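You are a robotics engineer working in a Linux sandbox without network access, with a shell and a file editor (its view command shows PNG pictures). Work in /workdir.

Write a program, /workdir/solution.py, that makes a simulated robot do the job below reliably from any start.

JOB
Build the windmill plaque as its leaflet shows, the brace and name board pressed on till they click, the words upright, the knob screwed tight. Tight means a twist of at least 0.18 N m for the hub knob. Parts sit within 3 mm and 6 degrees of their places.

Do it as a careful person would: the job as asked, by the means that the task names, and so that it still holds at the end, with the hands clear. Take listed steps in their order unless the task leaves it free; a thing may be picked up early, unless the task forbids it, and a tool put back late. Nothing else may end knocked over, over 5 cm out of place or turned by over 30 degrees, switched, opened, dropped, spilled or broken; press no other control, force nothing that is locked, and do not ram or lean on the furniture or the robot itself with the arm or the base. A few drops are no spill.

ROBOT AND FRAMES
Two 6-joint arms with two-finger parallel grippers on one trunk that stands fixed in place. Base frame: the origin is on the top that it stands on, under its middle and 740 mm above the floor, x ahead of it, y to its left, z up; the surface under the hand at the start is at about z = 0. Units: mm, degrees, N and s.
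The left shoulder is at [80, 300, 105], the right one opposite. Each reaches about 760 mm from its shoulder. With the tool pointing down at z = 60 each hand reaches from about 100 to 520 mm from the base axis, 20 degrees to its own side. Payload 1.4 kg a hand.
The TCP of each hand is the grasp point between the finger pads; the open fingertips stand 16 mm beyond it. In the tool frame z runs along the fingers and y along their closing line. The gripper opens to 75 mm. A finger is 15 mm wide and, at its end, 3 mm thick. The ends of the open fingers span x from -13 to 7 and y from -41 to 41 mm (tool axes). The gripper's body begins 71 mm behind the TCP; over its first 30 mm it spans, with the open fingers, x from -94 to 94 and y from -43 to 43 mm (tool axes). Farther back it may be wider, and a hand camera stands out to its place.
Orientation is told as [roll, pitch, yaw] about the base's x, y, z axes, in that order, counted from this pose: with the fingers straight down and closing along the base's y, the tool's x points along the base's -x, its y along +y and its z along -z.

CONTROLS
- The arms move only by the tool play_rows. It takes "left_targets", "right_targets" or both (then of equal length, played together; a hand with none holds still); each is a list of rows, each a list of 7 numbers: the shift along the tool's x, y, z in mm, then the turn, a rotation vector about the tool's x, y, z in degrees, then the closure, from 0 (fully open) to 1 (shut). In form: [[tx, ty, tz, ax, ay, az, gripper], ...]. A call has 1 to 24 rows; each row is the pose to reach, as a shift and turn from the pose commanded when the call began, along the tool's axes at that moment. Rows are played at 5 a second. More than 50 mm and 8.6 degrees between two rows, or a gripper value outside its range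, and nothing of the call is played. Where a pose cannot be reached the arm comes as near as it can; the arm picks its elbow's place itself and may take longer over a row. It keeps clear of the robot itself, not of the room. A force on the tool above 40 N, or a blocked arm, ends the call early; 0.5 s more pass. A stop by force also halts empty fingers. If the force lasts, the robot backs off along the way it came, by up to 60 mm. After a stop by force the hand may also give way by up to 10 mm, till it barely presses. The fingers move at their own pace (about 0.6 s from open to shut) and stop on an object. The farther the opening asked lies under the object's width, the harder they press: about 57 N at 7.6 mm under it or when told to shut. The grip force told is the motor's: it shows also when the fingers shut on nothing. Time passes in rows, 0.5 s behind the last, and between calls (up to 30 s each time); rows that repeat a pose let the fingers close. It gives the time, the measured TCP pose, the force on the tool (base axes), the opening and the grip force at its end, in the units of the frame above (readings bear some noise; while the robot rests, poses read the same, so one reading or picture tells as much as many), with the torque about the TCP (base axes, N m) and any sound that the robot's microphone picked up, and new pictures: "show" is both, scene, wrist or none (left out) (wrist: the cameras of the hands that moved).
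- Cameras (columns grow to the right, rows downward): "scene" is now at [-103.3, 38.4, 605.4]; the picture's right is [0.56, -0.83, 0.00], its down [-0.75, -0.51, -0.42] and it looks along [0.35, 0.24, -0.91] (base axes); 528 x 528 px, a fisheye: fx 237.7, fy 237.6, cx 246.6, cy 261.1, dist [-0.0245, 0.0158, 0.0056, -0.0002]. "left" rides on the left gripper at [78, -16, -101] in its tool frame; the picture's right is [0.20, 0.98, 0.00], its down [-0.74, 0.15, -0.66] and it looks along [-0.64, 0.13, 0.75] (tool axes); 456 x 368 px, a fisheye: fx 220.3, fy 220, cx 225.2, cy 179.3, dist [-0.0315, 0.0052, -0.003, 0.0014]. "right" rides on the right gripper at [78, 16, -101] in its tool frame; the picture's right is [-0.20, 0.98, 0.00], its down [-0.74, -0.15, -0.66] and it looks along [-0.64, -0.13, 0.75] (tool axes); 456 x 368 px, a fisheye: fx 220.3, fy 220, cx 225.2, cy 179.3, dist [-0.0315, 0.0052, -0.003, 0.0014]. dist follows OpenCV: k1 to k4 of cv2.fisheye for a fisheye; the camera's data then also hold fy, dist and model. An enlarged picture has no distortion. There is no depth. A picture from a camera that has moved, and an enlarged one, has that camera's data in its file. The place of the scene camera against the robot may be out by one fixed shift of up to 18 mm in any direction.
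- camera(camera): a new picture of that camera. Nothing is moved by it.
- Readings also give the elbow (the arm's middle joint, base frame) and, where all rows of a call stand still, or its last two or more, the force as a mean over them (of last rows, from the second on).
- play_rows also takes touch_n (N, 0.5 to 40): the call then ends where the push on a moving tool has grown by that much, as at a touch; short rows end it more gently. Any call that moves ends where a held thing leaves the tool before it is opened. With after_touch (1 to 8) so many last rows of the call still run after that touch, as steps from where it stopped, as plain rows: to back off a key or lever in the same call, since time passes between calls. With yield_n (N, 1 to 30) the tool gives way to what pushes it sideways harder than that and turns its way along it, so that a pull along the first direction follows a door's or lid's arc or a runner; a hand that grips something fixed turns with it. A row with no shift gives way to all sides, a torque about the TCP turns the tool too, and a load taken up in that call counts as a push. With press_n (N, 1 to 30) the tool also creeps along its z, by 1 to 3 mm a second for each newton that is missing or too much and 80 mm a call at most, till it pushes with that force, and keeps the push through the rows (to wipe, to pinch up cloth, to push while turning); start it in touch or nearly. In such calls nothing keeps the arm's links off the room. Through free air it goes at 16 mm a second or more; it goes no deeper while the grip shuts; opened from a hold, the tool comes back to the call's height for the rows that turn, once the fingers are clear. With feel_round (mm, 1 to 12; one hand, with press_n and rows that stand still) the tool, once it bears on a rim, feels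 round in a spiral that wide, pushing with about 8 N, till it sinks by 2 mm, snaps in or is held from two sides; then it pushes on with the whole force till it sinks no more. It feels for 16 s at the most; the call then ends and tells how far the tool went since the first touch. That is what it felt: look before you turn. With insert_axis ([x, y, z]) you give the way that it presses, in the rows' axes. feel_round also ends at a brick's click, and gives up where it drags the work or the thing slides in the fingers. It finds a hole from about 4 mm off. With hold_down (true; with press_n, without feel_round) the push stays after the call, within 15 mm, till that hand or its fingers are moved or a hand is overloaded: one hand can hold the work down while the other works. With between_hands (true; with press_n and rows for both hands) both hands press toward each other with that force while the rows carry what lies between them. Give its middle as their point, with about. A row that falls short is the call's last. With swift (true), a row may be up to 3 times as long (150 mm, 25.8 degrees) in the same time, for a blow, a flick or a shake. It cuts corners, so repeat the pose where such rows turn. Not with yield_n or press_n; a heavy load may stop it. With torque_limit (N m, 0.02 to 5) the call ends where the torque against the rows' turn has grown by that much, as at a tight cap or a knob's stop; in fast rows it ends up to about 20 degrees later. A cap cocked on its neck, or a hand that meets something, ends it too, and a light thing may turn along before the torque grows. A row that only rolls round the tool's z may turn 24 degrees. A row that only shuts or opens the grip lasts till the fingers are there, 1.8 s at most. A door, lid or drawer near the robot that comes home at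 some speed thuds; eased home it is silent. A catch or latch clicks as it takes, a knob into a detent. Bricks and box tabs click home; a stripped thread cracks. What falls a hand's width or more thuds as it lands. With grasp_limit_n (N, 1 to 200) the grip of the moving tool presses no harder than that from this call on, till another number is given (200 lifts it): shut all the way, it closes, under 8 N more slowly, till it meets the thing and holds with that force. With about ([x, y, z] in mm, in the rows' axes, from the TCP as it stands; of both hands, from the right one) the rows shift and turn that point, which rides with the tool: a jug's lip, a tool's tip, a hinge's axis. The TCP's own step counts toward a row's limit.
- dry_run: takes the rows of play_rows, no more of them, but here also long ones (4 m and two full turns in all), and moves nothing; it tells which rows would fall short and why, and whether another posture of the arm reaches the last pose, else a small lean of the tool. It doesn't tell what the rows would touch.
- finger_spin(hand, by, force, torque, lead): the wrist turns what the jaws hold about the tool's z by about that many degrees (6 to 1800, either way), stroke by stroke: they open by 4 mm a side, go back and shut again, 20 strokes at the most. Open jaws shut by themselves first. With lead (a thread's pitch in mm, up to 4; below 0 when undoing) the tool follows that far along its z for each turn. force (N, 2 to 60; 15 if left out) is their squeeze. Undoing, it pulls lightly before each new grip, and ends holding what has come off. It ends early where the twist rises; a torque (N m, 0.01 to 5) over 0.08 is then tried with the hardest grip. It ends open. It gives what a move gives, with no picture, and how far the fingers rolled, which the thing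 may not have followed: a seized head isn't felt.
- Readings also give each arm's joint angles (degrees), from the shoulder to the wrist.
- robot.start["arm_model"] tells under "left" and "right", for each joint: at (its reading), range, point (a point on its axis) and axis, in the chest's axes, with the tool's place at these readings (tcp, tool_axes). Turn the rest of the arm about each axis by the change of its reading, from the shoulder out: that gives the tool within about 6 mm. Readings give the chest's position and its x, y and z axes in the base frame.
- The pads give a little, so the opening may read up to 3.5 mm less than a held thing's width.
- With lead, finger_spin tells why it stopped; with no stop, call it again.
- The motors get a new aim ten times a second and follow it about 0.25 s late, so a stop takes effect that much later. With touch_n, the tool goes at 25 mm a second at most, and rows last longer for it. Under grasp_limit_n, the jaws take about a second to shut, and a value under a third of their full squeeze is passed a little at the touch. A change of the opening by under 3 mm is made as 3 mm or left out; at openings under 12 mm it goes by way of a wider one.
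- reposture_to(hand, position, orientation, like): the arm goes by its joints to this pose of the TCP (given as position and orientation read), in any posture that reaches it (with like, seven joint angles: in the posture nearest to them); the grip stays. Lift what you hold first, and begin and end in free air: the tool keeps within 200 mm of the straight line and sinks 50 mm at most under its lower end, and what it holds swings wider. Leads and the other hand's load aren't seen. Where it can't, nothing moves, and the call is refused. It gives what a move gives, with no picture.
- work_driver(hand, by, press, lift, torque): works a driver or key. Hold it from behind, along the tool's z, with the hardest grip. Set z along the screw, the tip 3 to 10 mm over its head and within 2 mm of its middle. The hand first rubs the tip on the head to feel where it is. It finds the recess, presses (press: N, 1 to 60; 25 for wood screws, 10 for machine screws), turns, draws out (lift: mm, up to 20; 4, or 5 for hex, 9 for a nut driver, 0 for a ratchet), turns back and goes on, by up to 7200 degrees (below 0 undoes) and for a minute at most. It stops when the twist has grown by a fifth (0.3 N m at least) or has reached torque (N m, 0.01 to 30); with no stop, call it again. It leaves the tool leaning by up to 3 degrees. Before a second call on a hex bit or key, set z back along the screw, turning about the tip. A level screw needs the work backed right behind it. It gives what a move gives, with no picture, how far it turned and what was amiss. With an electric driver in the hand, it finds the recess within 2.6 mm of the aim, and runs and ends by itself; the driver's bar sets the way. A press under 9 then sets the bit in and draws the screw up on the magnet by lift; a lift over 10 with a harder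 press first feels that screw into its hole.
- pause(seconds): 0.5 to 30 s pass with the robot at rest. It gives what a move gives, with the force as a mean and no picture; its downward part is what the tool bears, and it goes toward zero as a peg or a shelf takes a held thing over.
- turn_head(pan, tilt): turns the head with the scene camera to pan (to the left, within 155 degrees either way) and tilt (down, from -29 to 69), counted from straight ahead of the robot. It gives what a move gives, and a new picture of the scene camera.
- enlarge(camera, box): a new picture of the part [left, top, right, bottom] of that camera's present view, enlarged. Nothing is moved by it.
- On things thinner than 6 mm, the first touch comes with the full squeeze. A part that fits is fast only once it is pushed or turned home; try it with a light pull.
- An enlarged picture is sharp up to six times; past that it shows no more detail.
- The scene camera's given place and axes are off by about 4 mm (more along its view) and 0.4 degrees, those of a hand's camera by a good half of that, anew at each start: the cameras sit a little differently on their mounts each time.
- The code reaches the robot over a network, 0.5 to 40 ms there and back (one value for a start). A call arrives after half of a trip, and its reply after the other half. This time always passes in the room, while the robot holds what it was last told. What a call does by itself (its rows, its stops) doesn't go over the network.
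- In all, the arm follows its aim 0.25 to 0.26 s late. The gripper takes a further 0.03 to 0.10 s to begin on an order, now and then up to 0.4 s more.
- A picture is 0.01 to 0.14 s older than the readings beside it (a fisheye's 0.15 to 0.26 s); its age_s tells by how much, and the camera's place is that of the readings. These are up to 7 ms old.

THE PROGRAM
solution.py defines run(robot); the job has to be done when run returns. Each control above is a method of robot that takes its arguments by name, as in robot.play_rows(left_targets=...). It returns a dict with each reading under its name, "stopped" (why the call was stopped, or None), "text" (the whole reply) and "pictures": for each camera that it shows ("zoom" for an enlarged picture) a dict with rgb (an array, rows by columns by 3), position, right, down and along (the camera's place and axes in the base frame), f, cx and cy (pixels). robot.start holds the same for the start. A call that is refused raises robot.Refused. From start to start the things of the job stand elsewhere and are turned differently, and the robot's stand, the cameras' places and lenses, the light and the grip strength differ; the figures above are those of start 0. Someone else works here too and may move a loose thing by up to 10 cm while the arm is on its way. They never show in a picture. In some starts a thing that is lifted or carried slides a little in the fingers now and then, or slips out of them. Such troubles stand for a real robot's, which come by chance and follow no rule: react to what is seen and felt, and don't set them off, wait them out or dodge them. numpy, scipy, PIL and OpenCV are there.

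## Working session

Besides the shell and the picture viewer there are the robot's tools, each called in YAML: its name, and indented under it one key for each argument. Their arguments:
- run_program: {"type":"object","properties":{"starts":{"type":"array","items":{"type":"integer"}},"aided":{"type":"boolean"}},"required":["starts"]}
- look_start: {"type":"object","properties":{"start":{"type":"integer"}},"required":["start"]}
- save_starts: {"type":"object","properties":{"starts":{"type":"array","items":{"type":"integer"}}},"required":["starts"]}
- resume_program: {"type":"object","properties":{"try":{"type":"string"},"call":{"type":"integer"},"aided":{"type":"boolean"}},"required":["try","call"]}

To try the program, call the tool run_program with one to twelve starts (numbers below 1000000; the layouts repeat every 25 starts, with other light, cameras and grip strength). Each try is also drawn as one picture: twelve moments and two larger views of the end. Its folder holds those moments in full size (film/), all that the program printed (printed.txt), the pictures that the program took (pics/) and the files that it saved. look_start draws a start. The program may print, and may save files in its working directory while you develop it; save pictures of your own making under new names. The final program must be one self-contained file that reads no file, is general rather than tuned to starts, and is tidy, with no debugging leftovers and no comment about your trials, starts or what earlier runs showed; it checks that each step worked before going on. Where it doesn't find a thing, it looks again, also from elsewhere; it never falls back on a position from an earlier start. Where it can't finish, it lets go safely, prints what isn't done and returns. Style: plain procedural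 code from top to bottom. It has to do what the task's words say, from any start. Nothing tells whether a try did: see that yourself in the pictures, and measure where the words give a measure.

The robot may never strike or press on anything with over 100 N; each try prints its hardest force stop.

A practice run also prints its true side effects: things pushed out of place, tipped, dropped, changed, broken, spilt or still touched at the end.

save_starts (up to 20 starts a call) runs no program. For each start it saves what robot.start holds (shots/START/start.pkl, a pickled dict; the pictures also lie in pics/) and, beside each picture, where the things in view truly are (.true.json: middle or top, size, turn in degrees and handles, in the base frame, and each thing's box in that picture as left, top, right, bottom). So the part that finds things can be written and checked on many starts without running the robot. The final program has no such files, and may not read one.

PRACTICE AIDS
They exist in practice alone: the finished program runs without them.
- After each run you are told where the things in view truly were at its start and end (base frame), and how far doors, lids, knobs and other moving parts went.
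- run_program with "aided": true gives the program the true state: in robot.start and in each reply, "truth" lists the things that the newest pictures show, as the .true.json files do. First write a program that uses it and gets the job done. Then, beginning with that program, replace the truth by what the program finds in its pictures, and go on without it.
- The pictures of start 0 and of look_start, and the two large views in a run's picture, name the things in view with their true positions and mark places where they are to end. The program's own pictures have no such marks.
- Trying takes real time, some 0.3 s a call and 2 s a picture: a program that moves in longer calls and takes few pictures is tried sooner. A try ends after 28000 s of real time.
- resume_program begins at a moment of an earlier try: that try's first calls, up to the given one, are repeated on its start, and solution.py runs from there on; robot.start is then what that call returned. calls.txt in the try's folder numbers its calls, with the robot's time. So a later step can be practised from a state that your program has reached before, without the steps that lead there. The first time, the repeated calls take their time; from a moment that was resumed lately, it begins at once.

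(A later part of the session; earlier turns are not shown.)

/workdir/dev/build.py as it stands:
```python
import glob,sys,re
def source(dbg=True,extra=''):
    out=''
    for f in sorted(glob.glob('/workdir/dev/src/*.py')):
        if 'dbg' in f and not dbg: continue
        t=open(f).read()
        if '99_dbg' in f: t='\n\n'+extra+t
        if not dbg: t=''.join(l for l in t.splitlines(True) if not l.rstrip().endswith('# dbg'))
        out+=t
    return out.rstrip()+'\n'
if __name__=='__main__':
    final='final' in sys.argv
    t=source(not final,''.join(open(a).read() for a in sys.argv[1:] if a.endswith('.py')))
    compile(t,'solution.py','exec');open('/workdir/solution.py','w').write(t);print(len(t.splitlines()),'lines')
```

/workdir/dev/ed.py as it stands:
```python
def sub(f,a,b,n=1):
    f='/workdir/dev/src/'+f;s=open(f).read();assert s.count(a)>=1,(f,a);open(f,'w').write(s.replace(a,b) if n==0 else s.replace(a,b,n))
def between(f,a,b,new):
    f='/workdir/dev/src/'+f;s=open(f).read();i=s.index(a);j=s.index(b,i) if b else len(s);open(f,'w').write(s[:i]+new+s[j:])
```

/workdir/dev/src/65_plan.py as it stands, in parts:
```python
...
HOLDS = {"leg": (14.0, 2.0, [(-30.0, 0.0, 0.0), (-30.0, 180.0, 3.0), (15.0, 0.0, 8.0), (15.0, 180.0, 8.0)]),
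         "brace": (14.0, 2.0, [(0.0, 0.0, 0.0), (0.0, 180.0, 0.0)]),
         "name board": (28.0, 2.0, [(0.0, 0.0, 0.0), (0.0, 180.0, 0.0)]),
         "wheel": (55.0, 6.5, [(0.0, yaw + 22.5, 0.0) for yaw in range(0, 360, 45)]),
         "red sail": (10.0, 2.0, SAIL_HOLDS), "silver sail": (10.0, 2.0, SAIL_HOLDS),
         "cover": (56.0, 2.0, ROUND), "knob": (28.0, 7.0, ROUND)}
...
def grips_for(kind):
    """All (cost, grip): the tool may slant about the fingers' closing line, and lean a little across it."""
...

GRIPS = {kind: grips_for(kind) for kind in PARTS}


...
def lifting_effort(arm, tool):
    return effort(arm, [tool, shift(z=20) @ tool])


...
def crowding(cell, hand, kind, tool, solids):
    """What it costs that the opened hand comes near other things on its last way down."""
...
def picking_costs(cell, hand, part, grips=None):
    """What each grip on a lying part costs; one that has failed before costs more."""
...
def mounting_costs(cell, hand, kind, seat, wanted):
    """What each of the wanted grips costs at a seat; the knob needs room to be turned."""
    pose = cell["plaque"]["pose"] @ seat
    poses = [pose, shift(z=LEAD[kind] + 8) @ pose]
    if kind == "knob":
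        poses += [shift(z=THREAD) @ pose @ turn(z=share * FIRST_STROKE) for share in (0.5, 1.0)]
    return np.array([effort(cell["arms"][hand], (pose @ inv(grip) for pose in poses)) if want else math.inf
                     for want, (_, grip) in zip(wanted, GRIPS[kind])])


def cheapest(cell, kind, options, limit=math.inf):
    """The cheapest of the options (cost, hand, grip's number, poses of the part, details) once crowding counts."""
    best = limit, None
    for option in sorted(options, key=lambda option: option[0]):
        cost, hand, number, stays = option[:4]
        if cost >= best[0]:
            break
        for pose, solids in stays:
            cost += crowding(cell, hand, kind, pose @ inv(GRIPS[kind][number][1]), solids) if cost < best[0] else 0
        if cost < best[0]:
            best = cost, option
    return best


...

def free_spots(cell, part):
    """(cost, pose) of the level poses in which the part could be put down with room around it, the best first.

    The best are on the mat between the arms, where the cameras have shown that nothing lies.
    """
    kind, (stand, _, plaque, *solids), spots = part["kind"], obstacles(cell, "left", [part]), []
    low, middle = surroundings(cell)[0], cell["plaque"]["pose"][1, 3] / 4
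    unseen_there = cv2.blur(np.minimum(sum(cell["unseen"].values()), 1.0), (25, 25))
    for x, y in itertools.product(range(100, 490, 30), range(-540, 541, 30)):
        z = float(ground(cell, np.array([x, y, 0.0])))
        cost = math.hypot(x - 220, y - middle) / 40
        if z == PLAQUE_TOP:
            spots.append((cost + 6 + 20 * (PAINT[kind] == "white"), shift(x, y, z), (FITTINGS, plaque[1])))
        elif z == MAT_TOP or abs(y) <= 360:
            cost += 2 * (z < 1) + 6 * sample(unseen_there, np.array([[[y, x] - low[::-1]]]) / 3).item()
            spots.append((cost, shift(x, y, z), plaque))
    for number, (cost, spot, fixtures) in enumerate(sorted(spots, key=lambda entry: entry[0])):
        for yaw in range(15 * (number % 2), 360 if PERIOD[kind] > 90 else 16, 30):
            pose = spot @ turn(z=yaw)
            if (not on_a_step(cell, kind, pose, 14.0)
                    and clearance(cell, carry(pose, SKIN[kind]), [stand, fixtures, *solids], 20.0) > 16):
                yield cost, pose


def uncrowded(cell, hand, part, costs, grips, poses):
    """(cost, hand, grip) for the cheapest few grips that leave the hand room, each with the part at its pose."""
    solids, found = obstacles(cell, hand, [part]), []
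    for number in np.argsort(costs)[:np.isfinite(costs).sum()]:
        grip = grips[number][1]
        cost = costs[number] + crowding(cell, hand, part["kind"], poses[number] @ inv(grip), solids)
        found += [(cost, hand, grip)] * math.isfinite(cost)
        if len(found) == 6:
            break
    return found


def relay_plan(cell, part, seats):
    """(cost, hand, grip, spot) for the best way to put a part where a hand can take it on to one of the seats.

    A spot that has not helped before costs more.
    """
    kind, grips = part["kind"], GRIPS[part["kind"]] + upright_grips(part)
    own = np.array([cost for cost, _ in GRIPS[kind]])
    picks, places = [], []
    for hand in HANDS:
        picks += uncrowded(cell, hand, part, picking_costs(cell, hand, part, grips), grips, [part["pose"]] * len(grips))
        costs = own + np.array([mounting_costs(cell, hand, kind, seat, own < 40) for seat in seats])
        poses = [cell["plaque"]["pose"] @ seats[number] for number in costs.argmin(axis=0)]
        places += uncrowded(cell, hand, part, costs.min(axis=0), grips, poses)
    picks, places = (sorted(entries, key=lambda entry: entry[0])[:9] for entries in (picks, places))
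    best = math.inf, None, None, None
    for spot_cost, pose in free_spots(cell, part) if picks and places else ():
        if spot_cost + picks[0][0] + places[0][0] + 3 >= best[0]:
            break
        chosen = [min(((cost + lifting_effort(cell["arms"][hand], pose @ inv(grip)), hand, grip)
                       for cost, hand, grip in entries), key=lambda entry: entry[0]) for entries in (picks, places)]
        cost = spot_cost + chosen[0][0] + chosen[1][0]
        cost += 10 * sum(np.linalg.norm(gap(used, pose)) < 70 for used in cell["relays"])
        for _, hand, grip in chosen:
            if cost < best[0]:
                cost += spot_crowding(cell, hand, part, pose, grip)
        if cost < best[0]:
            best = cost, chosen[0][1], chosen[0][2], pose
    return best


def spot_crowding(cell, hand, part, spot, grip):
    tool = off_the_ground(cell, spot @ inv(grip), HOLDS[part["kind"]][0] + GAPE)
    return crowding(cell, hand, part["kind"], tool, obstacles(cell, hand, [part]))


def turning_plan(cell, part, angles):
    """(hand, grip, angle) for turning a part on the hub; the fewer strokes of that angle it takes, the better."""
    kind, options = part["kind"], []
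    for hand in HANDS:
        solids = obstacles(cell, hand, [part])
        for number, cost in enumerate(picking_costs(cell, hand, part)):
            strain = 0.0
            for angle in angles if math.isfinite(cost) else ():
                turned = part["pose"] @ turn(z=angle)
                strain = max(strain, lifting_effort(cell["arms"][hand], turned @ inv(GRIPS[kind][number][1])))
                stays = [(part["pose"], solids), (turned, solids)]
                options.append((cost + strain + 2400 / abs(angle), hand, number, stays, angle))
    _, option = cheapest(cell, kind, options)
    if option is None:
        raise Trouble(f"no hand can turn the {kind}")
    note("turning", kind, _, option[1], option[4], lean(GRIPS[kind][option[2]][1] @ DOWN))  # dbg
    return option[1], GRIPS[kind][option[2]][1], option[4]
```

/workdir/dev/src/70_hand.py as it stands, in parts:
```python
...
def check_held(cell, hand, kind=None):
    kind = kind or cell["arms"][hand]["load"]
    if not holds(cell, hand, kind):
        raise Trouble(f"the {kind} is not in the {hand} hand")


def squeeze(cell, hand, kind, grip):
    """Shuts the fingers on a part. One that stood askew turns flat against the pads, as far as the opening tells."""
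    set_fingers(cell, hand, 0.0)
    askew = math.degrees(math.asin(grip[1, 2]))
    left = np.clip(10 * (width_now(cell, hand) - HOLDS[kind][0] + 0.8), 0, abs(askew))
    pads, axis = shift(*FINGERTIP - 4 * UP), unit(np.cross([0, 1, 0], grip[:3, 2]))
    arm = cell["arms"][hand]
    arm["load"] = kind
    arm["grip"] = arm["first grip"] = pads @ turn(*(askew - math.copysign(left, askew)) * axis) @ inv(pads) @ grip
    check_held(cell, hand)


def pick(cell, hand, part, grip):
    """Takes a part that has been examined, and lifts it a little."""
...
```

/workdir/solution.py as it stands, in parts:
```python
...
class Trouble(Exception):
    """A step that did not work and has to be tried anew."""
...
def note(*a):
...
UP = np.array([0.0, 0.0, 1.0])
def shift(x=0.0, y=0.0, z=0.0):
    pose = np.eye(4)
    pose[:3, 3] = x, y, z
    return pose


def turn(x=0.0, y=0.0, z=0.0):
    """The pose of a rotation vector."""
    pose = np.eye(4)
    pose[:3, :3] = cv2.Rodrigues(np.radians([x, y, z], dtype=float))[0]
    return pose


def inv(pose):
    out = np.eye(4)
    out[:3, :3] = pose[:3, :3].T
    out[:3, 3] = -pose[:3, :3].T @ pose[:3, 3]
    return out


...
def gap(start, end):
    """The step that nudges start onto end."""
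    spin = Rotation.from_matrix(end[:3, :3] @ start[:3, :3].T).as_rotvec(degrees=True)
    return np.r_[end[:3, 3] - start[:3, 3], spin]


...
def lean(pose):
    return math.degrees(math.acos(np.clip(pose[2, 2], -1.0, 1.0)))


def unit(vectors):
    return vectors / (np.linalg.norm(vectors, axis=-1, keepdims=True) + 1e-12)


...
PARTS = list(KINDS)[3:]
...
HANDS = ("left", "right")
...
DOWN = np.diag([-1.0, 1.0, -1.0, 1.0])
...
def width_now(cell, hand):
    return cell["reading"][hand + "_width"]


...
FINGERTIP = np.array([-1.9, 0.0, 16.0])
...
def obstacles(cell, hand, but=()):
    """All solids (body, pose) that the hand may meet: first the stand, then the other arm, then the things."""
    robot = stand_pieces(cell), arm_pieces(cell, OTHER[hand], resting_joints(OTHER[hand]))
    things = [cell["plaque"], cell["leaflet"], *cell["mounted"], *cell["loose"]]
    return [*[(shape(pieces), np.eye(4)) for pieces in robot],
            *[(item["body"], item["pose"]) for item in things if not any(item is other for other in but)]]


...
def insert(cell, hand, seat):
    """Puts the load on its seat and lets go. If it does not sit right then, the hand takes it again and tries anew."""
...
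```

resume_program:
  try: "040_start24"
  call: 162

```text
start 24: the program ran to its end; ended at 202 s after 98 calls; force stops 0; side effects: none; picture: runs/041_start24/film.png
truly, at the start (base frame, mm): pallet plaque middle [290.0, 227.0, 52.0], turned -89.0 degrees; tower leg middle [378.0, 429.0, 15.0], turned 0.0 degrees; tower leg middle [378.0, 383.0, 15.0], turned 2.0 degrees; slotted wheel middle [371.0, 553.0, 17.0], turned -79.0 degrees; red windmill sail middle [35.0, 114.0, 10.0], turned -123.0 degrees; silver windmill sail middle [431.0, 28.0, 19.0], turned -84.0 degrees; red windmill sail middle [180.0, -149.0, 19.0], turned 90.0 degrees; silver windmill sail middle [259.0, 26.0, 19.0], turned -88.0 degrees; red windmill sail middle [260.0, -104.0, 19.0], turned -90.0 degrees; silver windmill sail middle [343.0, -144.0, 19.0], turned 65.0 degrees; red windmill sail middle [345.0, 27.0, 19.0], turned -94.0 degrees; silver windmill sail middle [466.0, -179.0, 19.0], turned -25.0 degrees; white hub cover middle [150.0, 456.0, 15.0], turned 48.0 degrees; tower brace middle [253.0, 421.0, 15.0], turned -85.0 degrees; red name board middle [236.0, 566.0, 15.0], turned -92.0 degrees; hub knob middle [132.0, 547.0, 24.0], turned 63.0 degrees
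truly, at the end (base frame, mm): pallet plaque middle [290.0, 227.0, 52.0], turned -89.0 degrees; tower leg middle [222.0, 194.0, 31.0], turned 16.0 degrees; tower leg middle [221.0, 257.0, 31.0], turned -15.0 degrees; slotted wheel middle [371.0, 553.0, 17.0], turned -79.0 degrees; red windmill sail middle [35.0, 114.0, 10.0], turned -123.0 degrees; silver windmill sail middle [431.0, 28.0, 19.0], turned -84.0 degrees; red windmill sail middle [180.0, -149.0, 19.0], turned 90.0 degrees; silver windmill sail middle [259.0, 26.0, 19.0], turned -88.0 degrees; red windmill sail middle [260.0, -104.0, 19.0], turned -90.0 degrees; silver windmill sail middle [343.0, -144.0, 19.0], turned 65.0 degrees; red windmill sail middle [345.0, 27.0, 19.0], turned -94.0 degrees; silver windmill sail middle [466.0, -179.0, 19.0], turned -25.0 degrees; tower brace middle [212.0, 226.0, 43.0], turned 91.0 degrees; red name board middle [236.0, 566.0, 15.0], turned -92.0 degrees; hub knob middle [132.0, 547.0, 24.0], turned 63.0 degrees; tea towel middle [208.0, 843.0, 17.0], its own corners [[334.0, 845.0, 2.0], [239.0, 853.0, 1.0], [85.0, 775.0, 1.0], [157.0, 884.0, 15.0]], 19% lying open
name board [244. 580.   9.] left (array([250., 450.,   9.]), 119.99999999999999) 9
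name board [250. 450.   9.] left direct 0
wheel [379. 566.   9.] left direct 0
red sail [267. -91.   9.] left direct 3
red sail [351.  41.   9.] left direct 0
red sail [ 186. -137.    9.] left direct 0
red sail [ 42. 128.   0.] right (array([190.,  60.,   9.]), -105.0) 9
red sail [190.  60.   9.] left direct 0
silver sail [266.  40.   9.] left direct 1
silver sail [ 351. -132.    9.] right (array([220.,  60.,   9.]), 0.0) 1
silver sail [220.  60.   9.] left direct 0
missing silver sail
missing silver sail
cover [155. 474.   8.] left direct 6
knob [141. 560.   9.] left (array([220.,  60.,   9.]), 0.0) 5
knob [220.  60.   9.] left direct 0
knob ('left', -150)
cover ('left', 20)
```

```bash
cd /workdir; cp -r dev/src dev/old/src_0655; cat > /tmp/e.py <<'P'
import sys; sys.path.insert(0,'/workdir/dev')
from ed import *
sub('65_plan.py','''GRIPS = {kind: grips_for(kind) for kind in PARTS}
''','''def squeezed(grip, left=0.0):
    """The grip once the pads have turned a part that stood askew flat against them, but for the angle left."""
    askew = math.degrees(math.asin(grip[1, 2]))
    pads, axis = shift(*FINGERTIP - 4 * UP), unit(np.cross([0, 1, 0], grip[:3, 2]))
    return pads @ turn(*(askew - np.clip(askew, -left, left)) * axis) @ inv(pads) @ grip


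GRIPS = {kind: grips_for(kind) for kind in PARTS}
CARRIED = {kind: [squeezed(grip) for _, grip in grips] for kind, grips in GRIPS.items()}
''')
sub('65_plan.py','''                     for want, (_, grip) in zip(wanted, GRIPS[kind])])
''','''                     for want, grip in zip(wanted, CARRIED[kind])])
''')
between('65_plan.py','def cheapest(','def free_spots','''def cheapest(cell, kind, options):
    """The cheapest of the options (cost, hand, solids, poses of the tool, details) once crowding counts."""
    best = math.inf, None
    for option in sorted(options, key=lambda option: option[0]):
        cost, hand, solids, tools = option[:4]
        if cost >= best[0]:
            break
        for tool in tools:
            cost += crowding(cell, hand, kind, tool, solids) if cost < best[0] else 0
        if cost < best[0]:
            best = cost, option
    return best


def direct_plan(cell, part, seats):
    """(cost, hand, grip, seat) for the best way to take a part straight to one of the seats."""
    kind, options = part["kind"], []
    for hand in HANDS:
        solids = obstacles(cell, hand, [part])
        costs = picking_costs(cell, hand, part)
        for seat in seats:
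            totals = costs + mounting_costs(cell, hand, kind, seat, np.isfinite(costs))
            for cost, (_, grip), carried in zip(totals, GRIPS[kind], CARRIED[kind]):
                tools = part["pose"] @ inv(grip), cell["plaque"]["pose"] @ seat @ inv(carried)
                options.append((cost, hand, solids, tools, grip, seat))
    cost, option = cheapest(cell, kind, options)
    return (cost, option[1], *option[4:]) if option else (math.inf, None, None, None)


''')
sub('65_plan.py','''def uncrowded(cell, hand, part, costs, grips, poses):
    """(cost, hand, grip) for the cheapest few grips that leave the hand room, each with the part at its pose."""
''','''def uncrowded(cell, hand, part, costs, grips, tools):
    """(cost, hand, grip) for the cheapest few grips that leave the hand room, each with its pose of the tool."""
''')
sub('65_plan.py','''        grip = grips[number][1]
        cost = costs[number] + crowding(cell, hand, part["kind"], poses[number] @ inv(grip), solids)
        found += [(cost, hand, grip)] * math.isfinite(cost)
''','''        cost = costs[number] + crowding(cell, hand, part["kind"], tools[number], solids)
        found += [(cost, hand, grips[number][1])] * math.isfinite(cost)
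''')
between('65_plan.py','''        picks += uncrowded(''','def spot_crowding','''        tools = [part["pose"] @ inv(grip) for _, grip in grips]
        picks += [(cost, hand, squeezed(grip), grip)
                  for cost, _, grip in uncrowded(cell, hand, part, picking_costs(cell, hand, part, grips), grips, tools)]
        costs = own + np.array([mounting_costs(cell, hand, kind, seat, own < 40) for seat in seats])
        tools = [cell["plaque"]["pose"] @ seats[number] @ inv(carried)
                 for number, carried in zip(costs.argmin(axis=0), CARRIED[kind])]
        places += uncrowded(cell, hand, part, costs.min(axis=0), grips, tools)
    picks, places = (sorted(entries, key=lambda entry: entry[0])[:9] for entries in (picks, places))
    best = math.inf, None, None, None
    for spot_cost, pose in free_spots(cell, part) if picks and places else ():
        if spot_cost + picks[0][0] + places[0][0] + 3 >= best[0]:
            break
        chosen = [min(((cost + lifting_effort(cell["arms"][hand], pose @ inv(grip)), hand, grip, *more)
                       for cost, hand, grip, *more in entries), key=lambda entry: entry[0])
                  for entries in (picks, places)]
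        cost = spot_cost + chosen[0][0] + chosen[1][0]
        cost += 10 * sum(np.linalg.norm(gap(used, pose)) < 70 for used in cell["relays"])
        for _, hand, grip, *_ in chosen:
            if cost < best[0]:
                cost += spot_crowding(cell, hand, part, pose, grip)
        if cost < best[0]:
            best = cost, chosen[0][1], chosen[0][3], pose
    return best


''')
sub('65_plan.py','''        picks += [(cost, hand, squeezed(grip), grip)
                  for cost, _, grip in uncrowded(cell, hand, part, picking_costs(cell, hand, part, grips), grips, tools)]
''','''        found = uncrowded(cell, hand, part, picking_costs(cell, hand, part, grips), grips, tools)
        picks += [(cost, hand, squeezed(grip), grip) for cost, _, grip in found]
''')
between('65_plan.py','''        for number, cost in enumerate(picking_costs(cell, hand, part)):''',None,'''        for cost, (_, grip) in zip(picking_costs(cell, hand, part), GRIPS[kind]):
            strain = 0.0
            for angle in angles if math.isfinite(cost) else ():
                tools = part["pose"] @ inv(grip), part["pose"] @ turn(z=angle) @ inv(grip)
                strain = max(strain, lifting_effort(cell["arms"][hand], tools[1]))
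                options.append((cost + strain + 2400 / abs(angle), hand, solids, tools, grip, angle))
    _, option = cheapest(cell, kind, options)
    if option is None:
        raise Trouble(f"no hand can turn the {kind}")
    note("turning", kind, _, option[1], option[5], lean(option[4] @ DOWN))  # dbg
    return option[1], *option[4:]


''')
between('70_hand.py','''    askew = math.degrees(math.asin(grip[1, 2]))
    left =''','''    check_held(cell, hand)


def pick''','''    arm, left = cell["arms"][hand], max(0.0, 10 * (width_now(cell, hand) - HOLDS[kind][0] + 0.8))
    arm["load"] = kind
    arm["grip"] = arm["first grip"] = squeezed(grip, left)
''')
P
python3 /tmp/e.py; grep -n "cheapest(" dev/src/*; tail -c 200 dev/old/src_0655/65_plan.py | cat -A | tail -4; tail -c 100 dev/src/65_plan.py | cat -A; python3 dev/build.py final; awk 'length>120' solution.py; python3 dev/unused.py; grep -h "picked" runs/0{37,39,40}*/log.txt | awk '{a=$(NF-1);b=$NF; if (a>0.05||a<-0.05) print $3,$4,a,b}' | sort | uniq -c
cd dev; sed -i 's/^        for h in HANDS: cell\[.reading.\]/        if not lying(cell,kind): cell["mounted"].append({**thing(kind,cell["plaque"]["pose"]@seats[0],FIXED),"seat":seats[0],"sits":seats[0]}); continue\n&/' audit.py; export OMP_NUM_THREADS=1 OPENBLAS_NUM_THREADS=1; (timeout 170 python3 audit.py 5 1 2 3 4 5 6 7 8 9 0 > /tmp/a1.txt 2>&1 &) ; timeout 170 python3 audit.py 6 19 10 11 12 13 14 15 16 17 18  > /tmp/a2.txt 2>&1; sleep 1; cat /tmp/a1.txt /tmp/a2.txt | cut -c1-420
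```

```text
dev/src/65_plan.py:143:def cheapest(cell, kind, options):
dev/src/65_plan.py:168:    cost, option = cheapest(cell, kind, options)
dev/src/65_plan.py:257:    _, option = cheapest(cell, kind, options)
    note("turning", kind, _, option[1], option[4], lean(GRIPS[kind][option[2]][1] @ DOWN))  # dbg$
    return option[1], GRIPS[kind][option[2]][1], option[4]$
$
$
, kind, _, option[1], option[5], lean(option[4] @ DOWN))  # dbg$
    return option[1], *option[4:]$
$
$
2370 lines
unused top {'run'}
      1 red sail -0.12 -0.03
      1 red sail 0.12 0.03
      2 silver sail 0.12 0.00
1 5 relay knob [167. 156.]->[220. 150.   9.] | knob:('right', -130) | cover:('right', 20)
2 5 relay red sail [ 320. -521.]->[250.  60.   9.] | knob:('right', -150) | cover:('right', 20)
3 5 relay red sail [ 319. -208.]->[310.  60.   9.] | relay silver sail [ 475. -166.]->[220.  60.   9.] | knob:('left', -150) | cover:('left', 20)
4 5 relay name board [212. 333.]->[280.  90.   9.] | relay silver sail [ 524. -435.]->[250.  90.   9.] ROLLED | knob:('right', -150) | cover:('right', 20)
5 5 knob:('right', -150) | cover:('right', 20)
6 5 relay name board [189. 267.]->[250.  30.   9.] | knob:('right', -150) | cover:('right', 20)
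7 5 relay name board [245. 353.]->[250. 180.   9.] | knob:('right', -130) | cover:('right', 20)
8 5 relay red sail [ 175. -212.]->[190.  30.   9.] | relay silver sail [ 446. -159.]->[220.  60.   9.] | knob:('left', -150) | cover:('left', 20)
9 5 relay red sail [ 169. -353.]->[250.  60.   9.] | knob:('right', -150) | cover:('right', 20)
0 5 relay red sail [ 301. -228.]->[250. -90.   9.] | relay silver sail [ 453. -226.]->[250.  30.   9.] | relay silver sail [469.  -4.]->[250.  30.   9.] | knob:('left', -150) | cover:('left', 20)
19 6 knob:('right', -110) | cover:('right', 20)
10 6 relay leg [430. 335.]->[130. 210.   0.] | relay red sail [ 218. -203.]->[220.  30.   9.] | relay red sail [94. 69.]->[ 250. -120.    9.] | relay silver sail [ 409. -225.]->[220.   0.   9.] | relay knob [166. 488.]->[220.  30.   9.] | knob:('left', -150) | cover:('left', 20)
11 6 relay leg [445. 353.]->[220. -30.   9.] | relay red sail [ 371. -257.]->[250. -30.   9.] | relay red sail [ 231. -230.]->[250. -30.   9.] | relay red sail [146.  -2.]->[220.   0.   9.] | relay silver sail [ 499. -144.]->[220.   0.   9.] | knob:('left', -150) | cover:('left', 20)
12 6 relay name board [213. 275.]->[250.  60.   9.] | relay red sail [ 215. -321.]->[250.  60.   9.] | knob:('right', -150) | cover:('right', 20)
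13 6 relay red sail [ 167. -266.]->[100.  60.   0.] | relay silver sail [ 532. -414.]->[130.   0.   0.] | knob:('right', -110) | cover:('right', 20)
14 6 relay red sail [343.  30.]->[190.  60.   9.] | relay silver sail [ 343. -100.]->[220.  60.   9.] | relay silver sail [ 449. -119.]->[220.  60.   9.] | knob:('left', -150) | cover:('left', 20)
15 6 relay leg [426. 126.]->[220.  90.   9.] | knob:('right', -150) | cover:('right', 20)
16 6 knob:('right', -110) | cover:('right', 20)
17 6 knob:('right', -150) | cover:('right', 20)
18 6 relay silver sail [ 513. -491.]->[280.  90.   9.] | relay knob [182.  45.]->[220.  30.   9.] | knob:('right', -150) | cover:('right', 20)
```

```bash
cd /workdir; python3 dev/build.py final; python3 - <<'P'
import dis,builtins,types
src=open('/workdir/solution.py').read()
ns={};code=compile(src,'s','exec');exec(code,ns)
def walk(c):
    for i in dis.get_instructions(c):
        if i.opname in('LOAD_GLOBAL','LOAD_NAME') and i.argval not in ns and not hasattr(builtins,i.argval): print('UNDEFINED',c.co_name,i.argval)
    for k in c.co_consts:
        if isinstance(k,types.CodeType): walk(k)
walk(code);print('checked')
P
cp solution.py dev/old/final_0656.py; python3 dev/build.py
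```

```text
2370 lines
checked
2510 lines
```

run_program:
  starts: [49,25,29,40]

```text
start 49: the program ran to its end; ended at 1234 s after 1127 calls; force stops 0; side effects: none; picture: runs/042_start49/film.png
truly, at the start (base frame, mm): pallet plaque middle [290.0, 227.0, 52.0], turned -89.0 degrees; tower leg middle [378.0, 429.0, 15.0], turned 0.0 degrees; tower leg middle [378.0, 383.0, 15.0], turned 2.0 degrees; slotted wheel middle [371.0, 553.0, 17.0], turned -79.0 degrees; red windmill sail middle [35.0, 114.0, 10.0], turned -123.0 degrees; silver windmill sail middle [431.0, 28.0, 19.0], turned -84.0 degrees; red windmill sail middle [180.0, -149.0, 19.0], turned 90.0 degrees; silver windmill sail middle [259.0, 26.0, 19.0], turned -88.0 degrees; red windmill sail middle [260.0, -104.0, 19.0], turned -90.0 degrees; silver windmill sail middle [343.0, -144.0, 19.0], turned 65.0 degrees; red windmill sail middle [345.0, 27.0, 19.0], turned -94.0 degrees; silver windmill sail middle [466.0, -179.0, 19.0], turned -25.0 degrees; white hub cover middle [150.0, 456.0, 15.0], turned 48.0 degrees; tower brace middle [253.0, 421.0, 15.0], turned -85.0 degrees; red name board middle [236.0, 566.0, 15.0], turned -92.0 degrees; hub knob middle [132.0, 547.0, 24.0], turned 63.0 degrees
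truly, at the end (base frame, mm): pallet plaque middle [290.0, 227.0, 52.0], turned -90.0 degrees; tower leg middle [223.0, 195.0, 31.0], turned 16.0 degrees; tower leg middle [221.0, 258.0, 31.0], turned -15.0 degrees; slotted wheel middle [330.0, 228.0, 63.0], turned -89.0 degrees; red windmill sail middle [329.0, 288.0, 69.0], turned 91.0 degrees; silver windmill sail middle [373.0, 186.0, 69.0], turned -43.0 degrees; red windmill sail middle [271.0, 225.0, 69.0], turned -177.0 degrees; silver windmill sail middle [370.0, 271.0, 69.0], turned 47.0 degrees; red windmill sail middle [331.0, 169.0, 69.0], turned -89.0 degrees; silver windmill sail middle [289.0, 185.0, 69.0], turned -135.0 degrees; red windmill sail middle [390.0, 229.0, 69.0], turned 1.0 degrees; silver windmill sail middle [287.0, 269.0, 69.0], turned 136.0 degrees; white hub cover middle [330.0, 227.0, 77.0], turned -15.0 degrees; tower brace middle [212.0, 227.0, 43.0], turned 90.0 degrees; red name board middle [164.0, 226.0, 43.0], turned -90.0 degrees; hub knob middle [330.0, 228.0, 97.0], turned 67.0 degrees

start 25: the program ran to its end; ended at 1190 s after 976 calls; force stops 0; side effects: none; picture: runs/042_start25/film.png
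truly, at the start (base frame, mm): pallet plaque middle [334.0, 199.0, 52.0], turned -91.0 degrees; tower leg middle [427.0, 398.0, 15.0], turned -2.0 degrees; tower leg middle [512.0, 294.0, 15.0], turned -95.0 degrees; slotted wheel middle [506.0, 550.0, 17.0], turned -22.0 degrees; red windmill sail middle [173.0, -18.0, 19.0], turned -34.0 degrees; silver windmill sail middle [469.0, -4.0, 19.0], turned -86.0 degrees; red windmill sail middle [189.0, -141.0, 19.0], turned -41.0 degrees; silver windmill sail middle [297.0, -1.0, 19.0], turned -90.0 degrees; red windmill sail middle [301.0, -228.0, 19.0], turned -165.0 degrees; silver windmill sail middle [384.0, -111.0, 19.0], turned -95.0 degrees; red windmill sail middle [382.0, -2.0, 19.0], turned -96.0 degrees; silver windmill sail middle [453.0, -226.0, 19.0], turned -4.0 degrees; white hub cover middle [156.0, 556.0, 10.0], turned -158.0 degrees; tower brace middle [302.0, 394.0, 15.0], turned -87.0 degrees; red name board middle [200.0, 402.0, 15.0], turned -155.0 degrees; hub knob middle [260.0, 593.0, 24.0], turned -51.0 degrees
truly, at the end (base frame, mm): pallet plaque middle [333.0, 200.0, 52.0], turned -91.0 degrees; tower leg middle [265.0, 232.0, 31.0], turned -16.0 degrees; tower leg middle [264.0, 170.0, 31.0], turned 14.0 degrees; slotted wheel middle [373.0, 199.0, 63.0], turned 89.0 degrees; red windmill sail middle [432.0, 197.0, 69.0], turned -3.0 degrees; silver windmill sail middle [415.0, 157.0, 69.0], turned -45.0 degrees; red windmill sail middle [371.0, 140.0, 69.0], turned -91.0 degrees; silver windmill sail middle [415.0, 242.0, 69.0], turned 45.0 degrees; red windmill sail middle [313.0, 201.0, 69.0], turned 177.0 degrees; silver windmill sail middle [331.0, 158.0, 69.0], turned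 -135.0 degrees; red windmill sail middle [374.0, 259.0, 69.0], turned 88.0 degrees; silver windmill sail middle [330.0, 241.0, 69.0], turned 136.0 degrees; white hub cover middle [372.0, 198.0, 77.0], turned 77.0 degrees; tower brace middle [255.0, 202.0, 43.0], turned 89.0 degrees; red name board middle [207.0, 202.0, 43.0], turned -91.0 degrees; hub knob middle [373.0, 199.0, 97.0], turned -172.0 degrees

start 29: the program ran to its end; ended at 1290 s after 1146 calls; force stops 0; side effects: none; picture: runs/042_start29/film.png
truly, at the start (base frame, mm): pallet plaque middle [340.0, -70.0, 52.0], turned -90.0 degrees; tower leg middle [430.0, 131.0, 15.0], turned -1.0 degrees; tower leg middle [496.0, 179.0, 15.0], turned -1.0 degrees; slotted wheel middle [475.0, 317.0, 17.0], turned 54.0 degrees; red windmill sail middle [175.0, -242.0, 18.0], turned -9.0 degrees; silver windmill sail middle [479.0, -270.0, 19.0], turned -85.0 degrees; red windmill sail middle [190.0, -405.0, 19.0], turned 141.0 degrees; silver windmill sail middle [307.0, -270.0, 19.0], turned -89.0 degrees; red windmill sail middle [351.0, -488.0, 19.0], turned -176.0 degrees; silver windmill sail middle [393.0, -400.0, 19.0], turned -93.0 degrees; red windmill sail middle [401.0, -290.0, 19.0], turned 78.0 degrees; silver windmill sail middle [524.0, -435.0, 18.0], turned 45.0 degrees; white hub cover middle [167.0, 237.0, 12.0], turned -154.0 degrees; tower brace middle [305.0, 125.0, 15.0], turned -86.0 degrees; red name board middle [212.0, 333.0, 15.0], turned -175.0 degrees; hub knob middle [64.0, 83.0, 15.0], turned -161.0 degrees
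truly, at the end (base frame, mm): pallet plaque middle [312.0, -57.0, 52.0], turned -90.0 degrees; tower leg middle [245.0, -88.0, 31.0], turned 15.0 degrees; tower leg middle [245.0, -25.0, 31.0], turned -16.0 degrees; slotted wheel middle [352.0, -57.0, 63.0], turned 0.0 degrees; red windmill sail middle [351.0, 2.0, 69.0], turned 91.0 degrees; silver windmill sail middle [395.0, -99.0, 69.0], turned -45.0 degrees; red windmill sail middle [353.0, -116.0, 69.0], turned -89.0 degrees; silver windmill sail middle [310.0, -16.0, 69.0], turned 136.0 degrees; red windmill sail middle [293.0, -56.0, 69.0], turned 179.0 degrees; silver windmill sail middle [394.0, -15.0, 69.0], turned 45.0 degrees; red windmill sail middle [412.0, -58.0, 69.0], turned -1.0 degrees; silver windmill sail middle [311.0, -100.0, 69.0], turned -134.0 degrees; white hub cover middle [353.0, -57.0, 77.0], turned -98.0 degrees; tower brace middle [234.0, -57.0, 43.0], turned -90.0 degrees; red name board middle [186.0, -56.0, 43.0], turned -90.0 degrees; hub knob middle [352.0, -57.0, 97.0], turned 77.0 degrees

start 40: the program ran to its end; ended at 1532 s after 1147 calls; force stops 0; side effects: none; picture: runs/042_start40/film.png
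truly, at the start (base frame, mm): pallet plaque middle [340.0, -120.0, 52.0], turned -90.0 degrees; tower leg middle [430.0, 81.0, 15.0], turned -1.0 degrees; tower leg middle [426.0, 126.0, 15.0], turned -170.0 degrees; slotted wheel middle [446.0, 292.0, 17.0], turned 3.0 degrees; red windmill sail middle [174.0, -334.0, 16.0], turned -88.0 degrees; silver windmill sail middle [479.0, -320.0, 19.0], turned -85.0 degrees; red windmill sail middle [184.0, -501.0, 19.0], turned 60.0 degrees; silver windmill sail middle [307.0, -320.0, 19.0], turned -89.0 degrees; red windmill sail middle [307.0, -450.0, 19.0], turned -91.0 degrees; silver windmill sail middle [393.0, -450.0, 19.0], turned -93.0 degrees; red windmill sail middle [393.0, -320.0, 19.0], turned -95.0 degrees; silver windmill sail middle [521.0, -508.0, 19.0], turned -148.0 degrees; white hub cover middle [122.0, 134.0, 6.0], turned -75.0 degrees; tower brace middle [305.0, 75.0, 15.0], turned -86.0 degrees; red name board middle [260.0, 294.0, 15.0], turned 100.0 degrees; hub knob middle [100.0, 18.0, 15.0], turned 155.0 degrees
truly, at the end (base frame, mm): pallet plaque middle [339.0, -120.0, 52.0], turned -90.0 degrees; tower leg middle [272.0, -89.0, 31.0], turned -15.0 degrees; tower leg middle [272.0, -152.0, 31.0], turned 14.0 degrees; slotted wheel middle [379.0, -120.0, 63.0], turned -90.0 degrees; red windmill sail middle [319.0, -121.0, 69.0], turned -179.0 degrees; silver windmill sail middle [338.0, -163.0, 69.0], turned -134.0 degrees; red windmill sail middle [379.0, -180.0, 69.0], turned -91.0 degrees; silver windmill sail middle [337.0, -78.0, 69.0], turned 136.0 degrees; red windmill sail middle [439.0, -121.0, 69.0], turned -1.0 degrees; silver windmill sail middle [422.0, -163.0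, 69.0], turned -45.0 degrees; red windmill sail middle [380.0, -61.0, 69.0], turned 90.0 degrees; silver windmill sail middle [421.0, -78.0, 69.0], turned 46.0 degrees; white hub cover middle [380.0, -120.0, 77.0], turned 103.0 degrees; tower brace middle [261.0, -120.0, 43.0], turned -90.0 degrees; red name board middle [213.0, -120.0, 43.0], turned -90.0 degrees; hub knob middle [379.0, -120.0, 97.0], turned 35.0 degrees
```

```bash
cd /workdir; for r in 49 25 29 40; do echo == $r; cat runs/042_start$r/printed.txt; ./dev/lg 042_start$r 0 2000 "TROUBLE|AGAIN|stopped|^plaque|put down|short (left|right)|^sails" | cut -c1-150 | head -30; ./dev/lg 042_start$r 0 2000 "^stroke" | tail -2 | cut -c1-150; grep -c "\] try " runs/042_start$r/log.txt; done
```

```text
== 49
[7] plaque [292.16 219.31] 0.59 0.82 [0.00017854577, 0.9952104] 0.63 leaflet [502.66 260.92] 0.89
[215] put down name board [250. 420. 9.] 105.00 True
[507] put down red sail [190. 30. 9.] -90.00 True
[662] put down silver sail [220. 60. 9.] 0.00 True
[736] put down silver sail [220. 30. 9.] 15.00 True
[907] put down knob [220. 60. 9.] 0.00 True
[1091] stopped stopped in row 14 (left hand): the torque grew by the amount asked; the commanded pose is now the measured one [-2.9, 0.3, -0.3]
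[1100] stopped stopped in row 3 (left hand): the torque grew by the amount asked; the commanded pose is now the measured one [2.8, 0.7, 2.2]
[1112] sails 554 0.65 [-0.3 0.49 -0.43 -0.02 -0.15 -4.21]
[1114] sails 550 0.65 [-0.19 0.34 -0.47 -0.01 -0.14 -3.53]
[1116] sails 548 0.65 [-0.31 0.31 -0.47 0.03 -0.12 -2.22]
[1118] sails 542 0.66 [-0.5 0.15 -0.49 0. -0.1 -1.08]
[1120] sails 541 0.66 [-0.5 0.27 -0.37 -0.01 -0.09 -0.07]
[1091] stroke -0.39 147 0.83 -68.42 [-0.05, 0.09, -0.06] True
[1100] stroke -0.25 149 0.79 -2.00 [-0.15, 0.1, -0.05] True
16
== 25
[7] plaque [328.92 188.45] -1.11 0.82 [0.0020452484, 0.996669] 0.59 leaflet [545.21 159.84] 0.85
[399] put down red sail [220. -30. 9.] 120.00 True
[541] put down silver sail [250. 30. 9.] 180.00 True
[604] put down silver sail [220. 0. 9.] 45.00 True
[944] stopped stopped in row 12 (left hand): the torque grew by the amount asked; the commanded pose is now the measured one [-2.2, 0.5, -0.1]
[951] stopped stopped in row 3 (left hand): the torque grew by the amount asked; the commanded pose is now the measured one [-2.3, 0.4, 0.2]
[963] sails 580 0.58 [-0.42 0.17 -0.19 0.1 -0.09 -2.9 ]
[965] sails 579 0.57 [-0.47 0.19 -0.22 0.12 -0.1 -1.96]
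[967] sails 582 0.52 [-0.35 0.11 -0.23 0.07 -0.04 -0.9 ]
[969] sails 581 0.49 [-0.27 0.11 -0.24 0.03 0.01 -0.3 ]
[944] stroke 0.09 126 0.77 -55.78 [0.06, -0.05, 0.02] True
[951] stroke -0.05 128 0.78 -2.58 [-0.03, -0.08, -0.15] True
19
== 29
[7] plaque [326.33 -79.92] 0.10 0.89 [0.00030075185, 0.9935151] 0.63 leaflet [544.09 -113.7 ] 0.94
[9] TROUBLE the plaque is not where it was
[16] plaque [298.95 -67.12] 0.01 0.87 [0.00080648926, 0.99447995] 0.62 leaflet [544.2 -114.24] 0.92
[262] put down name board [250. 120. 9.] 45.00 True
[464] put down red sail [250. 90. 9.] 0.00 True
[740] put down silver sail [220. -270. 9.] 75.00 True
[1113] stopped stopped in row 20 (right hand): the torque grew by the amount asked; the commanded pose is now the measured one [0.4, -0.4, 0.1]
[1120] stopped stopped in row 6 (right hand): the torque grew by the amount asked; the commanded pose is now the measured one [-1.8, 0.3, -0.6]
[1133] sails 582 0.67 [-0.63 0.01 -0.54 -0.07 -0.09 -4.03]
[1135] sails 577 0.67 [-0.74 0.02 -0.6 -0.05 -0.08 -2.67]
[1137] sails 579 0.63 [-0.58 -0.06 -0.54 -0.02 -0.08 -0.57]
[1139] sails 580 0.61 [-0.35 -0.09 -0.6 -0.04 -0.11 0.39]
[1113] stroke 0.23 126 0.66 -99.00 [-0.11, -0.03, -0.08] True
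[1120] stroke -0.04 128 0.69 -17.59 [-0.11, 0.15, -0.11] True
21
== 40
[7] plaque [342.69 -126.67] -0.08 0.90 [0.0010415582, 0.9965353] 0.64 leaflet [557.99 -136.97] 0.91
[93] put down leg [220. 90. 9.] 75.00 True
[611] put down red sail [250. 30. 9.] 150.00 True
[809] put down silver sail [250. 60. 9.] -15.00 True
[1114] stopped stopped in row 12 (right hand): the torque grew by the amount asked; the commanded pose is now the measured one [2.3, 1.0, 1.9]
[1121] stopped stopped in row 4 (right hand): the torque grew by the amount asked; the commanded pose is now the measured one [-1.4, 0.7, -0.4]
[1134] sails 585 0.74 [-0.52 -0. -0.03 0.01 -0.01 -3.89]
[1136] sails 590 0.74 [-0.5 -0.24 0.01 0.04 0.04 -2.66]
[1138] sails 588 0.74 [-0.24 -0.18 0.05 0.04 0.04 -1.22]
[1140] sails 589 0.72 [-0.2 -0.12 0.09 0.03 0.01 0.13]
[1114] stroke 0.28 132 0.78 -55.55 [-0.12, 0.09, -0.11] True
[1121] stroke 0.23 131 0.81 -8.97 [-0.06, 0.01, -0.07] True
24
```

View /workdir/runs/042_start29/film.png

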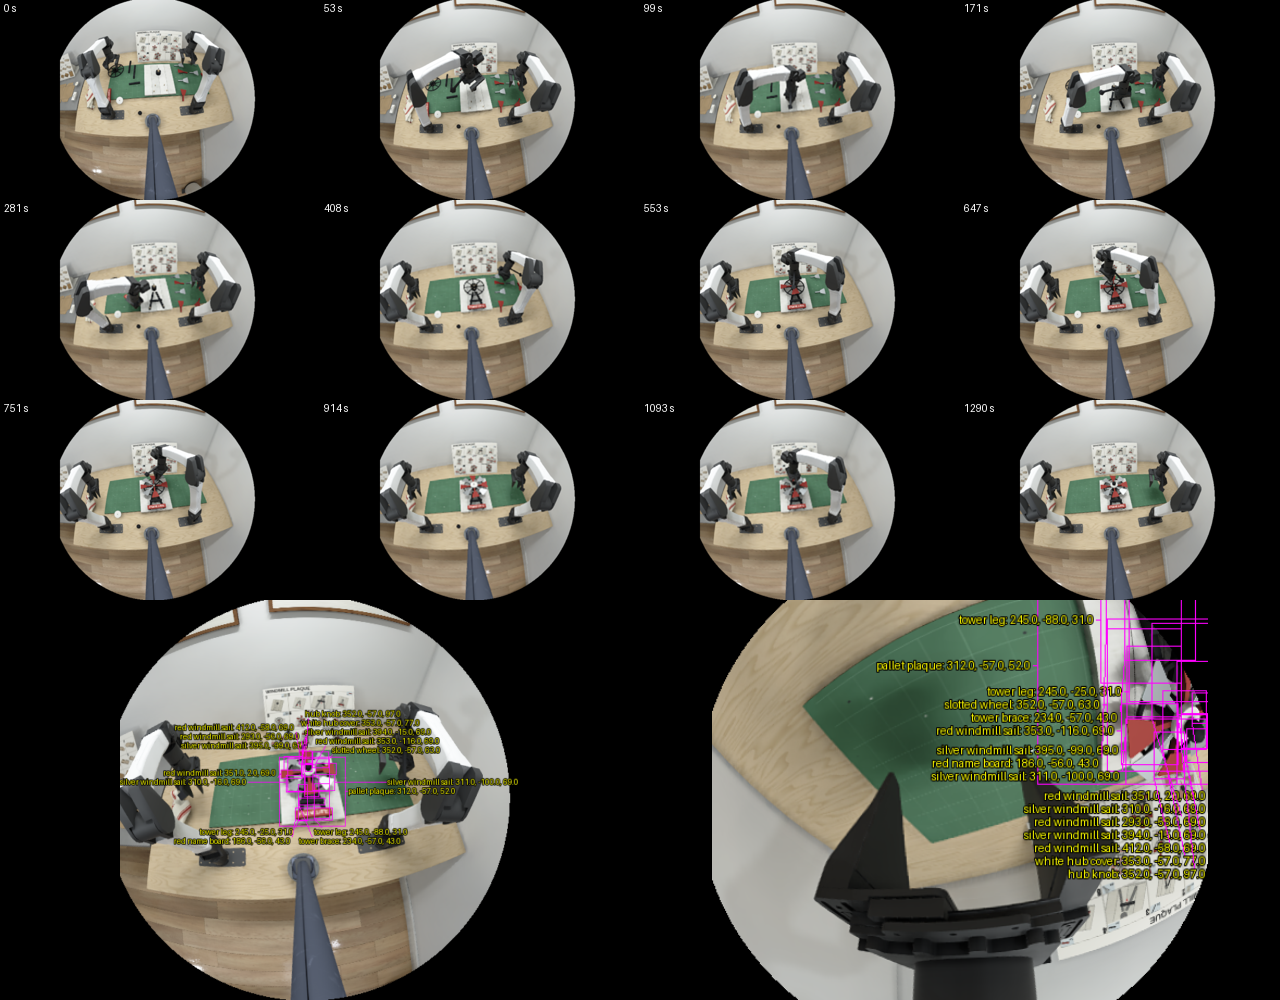

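```bash
cd /workdir; python3 dev/build.py final; cmp solution.py dev/old/final_0656.py && echo same; grep -n -i -E "dbg|note\(|keep\(|truth\b|open\(|pickle|TODO|earlier run|start [0-9]|trial run" solution.py | head; grep -n "print(" solution.py; grep -n "^#" solution.py | cut -c1-150; tail -32 solution.py
```

```text
2370 lines
same
1246:    """How far each joint is from its limits, as read and in truth; a stretched arm's wrist has the least room."""
1057:def footprint(part, eye, low, size, cell):
1074:        noted = [(part, footprint(part, eye, low, known.shape, size)) for part in painted(cell, paint)]
1087:                own = part and footprint(part, eye, low, known.shape, size)
2234:        print(f"The sails stand turned by {turned:.0f} degrees.")
2363:        print(f"Not mounted: {', '.join(kind for kind, _ in open_places(cell))} ({cell['trouble']}).")
2365:        print(f"The knob is not tight ({cell['trouble']}).")
2367:        print(f"The sails are not set straight ({cell['trouble']}).")
2370:            print(f"The {hand} hand is not drawn back ({cell['trouble']}).")
25:# ---------------------------------------------------------------- poses (4 x 4 matrices)
92:# ---------------------------------------------------------------- solids
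215:# ---------------------------------------------------------------- the kit
228:# The words on the name board, over 105 by 14 mm.
306:# For each kind: its solid, its colour, and the turn after which its outline repeats.
325:# ---------------------------------------------------------------- pictures
473:# ---------------------------------------------------------------- fitting solids to pictures
474:#
475:# A thing has a kind, a body, a pose and the covariance ("spread") of that pose. A shot has its pictures, all from
476:# one camera pose, the spread of that pose, and the blockers that hide things in it.
635:# ---------------------------------------------------------------- the arms' geometry
641:# With the upper arm upright and the tool down: a point on each joint's axis, the axis, and the tool.
682:# An arm's error: six joint offsets, the shift and the tilt of its base, and a nudge that holds only near one pose.
723:# A finger's cross sections in the tool's axes: z, the span in x, and the thickness.
785:# ---------------------------------------------------------------- looking
969:# ---------------------------------------------------------------- finding the things on the table
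1163:# ---------------------------------------------------------------- moving
1383:# ---------------------------------------------------------------- planning grips
1384:#
1385:# A grip is the pose of a part in the tool's axes.
1387:# For each kind: its width, the fingertips' height over its bottom, and the (x, heading, cost) of each hold on it.
1398:# What a plan leaves free of each joint's range; the last joint has to make up for a load that slides.
1644:# ---------------------------------------------------------------- handling parts
1969:# ---------------------------------------------------------------- building
1971:# How far above its seat each kind first meets what it goes on.
1975:# The knob's thread: its length and its pitch, the turn that starts it, and the twist (N m) that it is tightened with.
1990:# The leaflet's steps: the kind, and for each part of it the seats that it may take, in the plaque's axes.
    """Whether a step went through; if not, the hands have to clear up next."""
    try:
        step(cell, *arguments)
    except (Trouble, cell["robot"].Refused, np.linalg.LinAlgError) as trouble:
        cell["upset"], cell["trouble"] = True, str(trouble)
        return False
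    return True


def clear_hand(cell, hand):
    recover(cell, hand)
    if cell["arms"][hand]["load"]:
        put_down(cell, hand)
    rest(cell, hand)


def run(robot):
    cell = new_cell(robot)
    moves = []
    while (not cell["straight"] and moves.count(len(cell["mounted"])) < MOVES_PER_PART
           and cell["vain hunts"] < VAIN_HUNTS):
        moves.append(len(cell["mounted"]))
        tried(cell, next_move)
    if open_places(cell):
        print(f"Not mounted: {', '.join(kind for kind, _ in open_places(cell))} ({cell['trouble']}).")
    elif not cell["tight"]:
        print(f"The knob is not tight ({cell['trouble']}).")
    elif not cell["straight"]:
        print(f"The sails are not set straight ({cell['trouble']}).")
    for hand in HANDS:
        if not any(tried(cell, clear_hand, hand) for _ in range(3)):
            print(f"The {hand} hand is not drawn back ({cell['trouble']}).")
```

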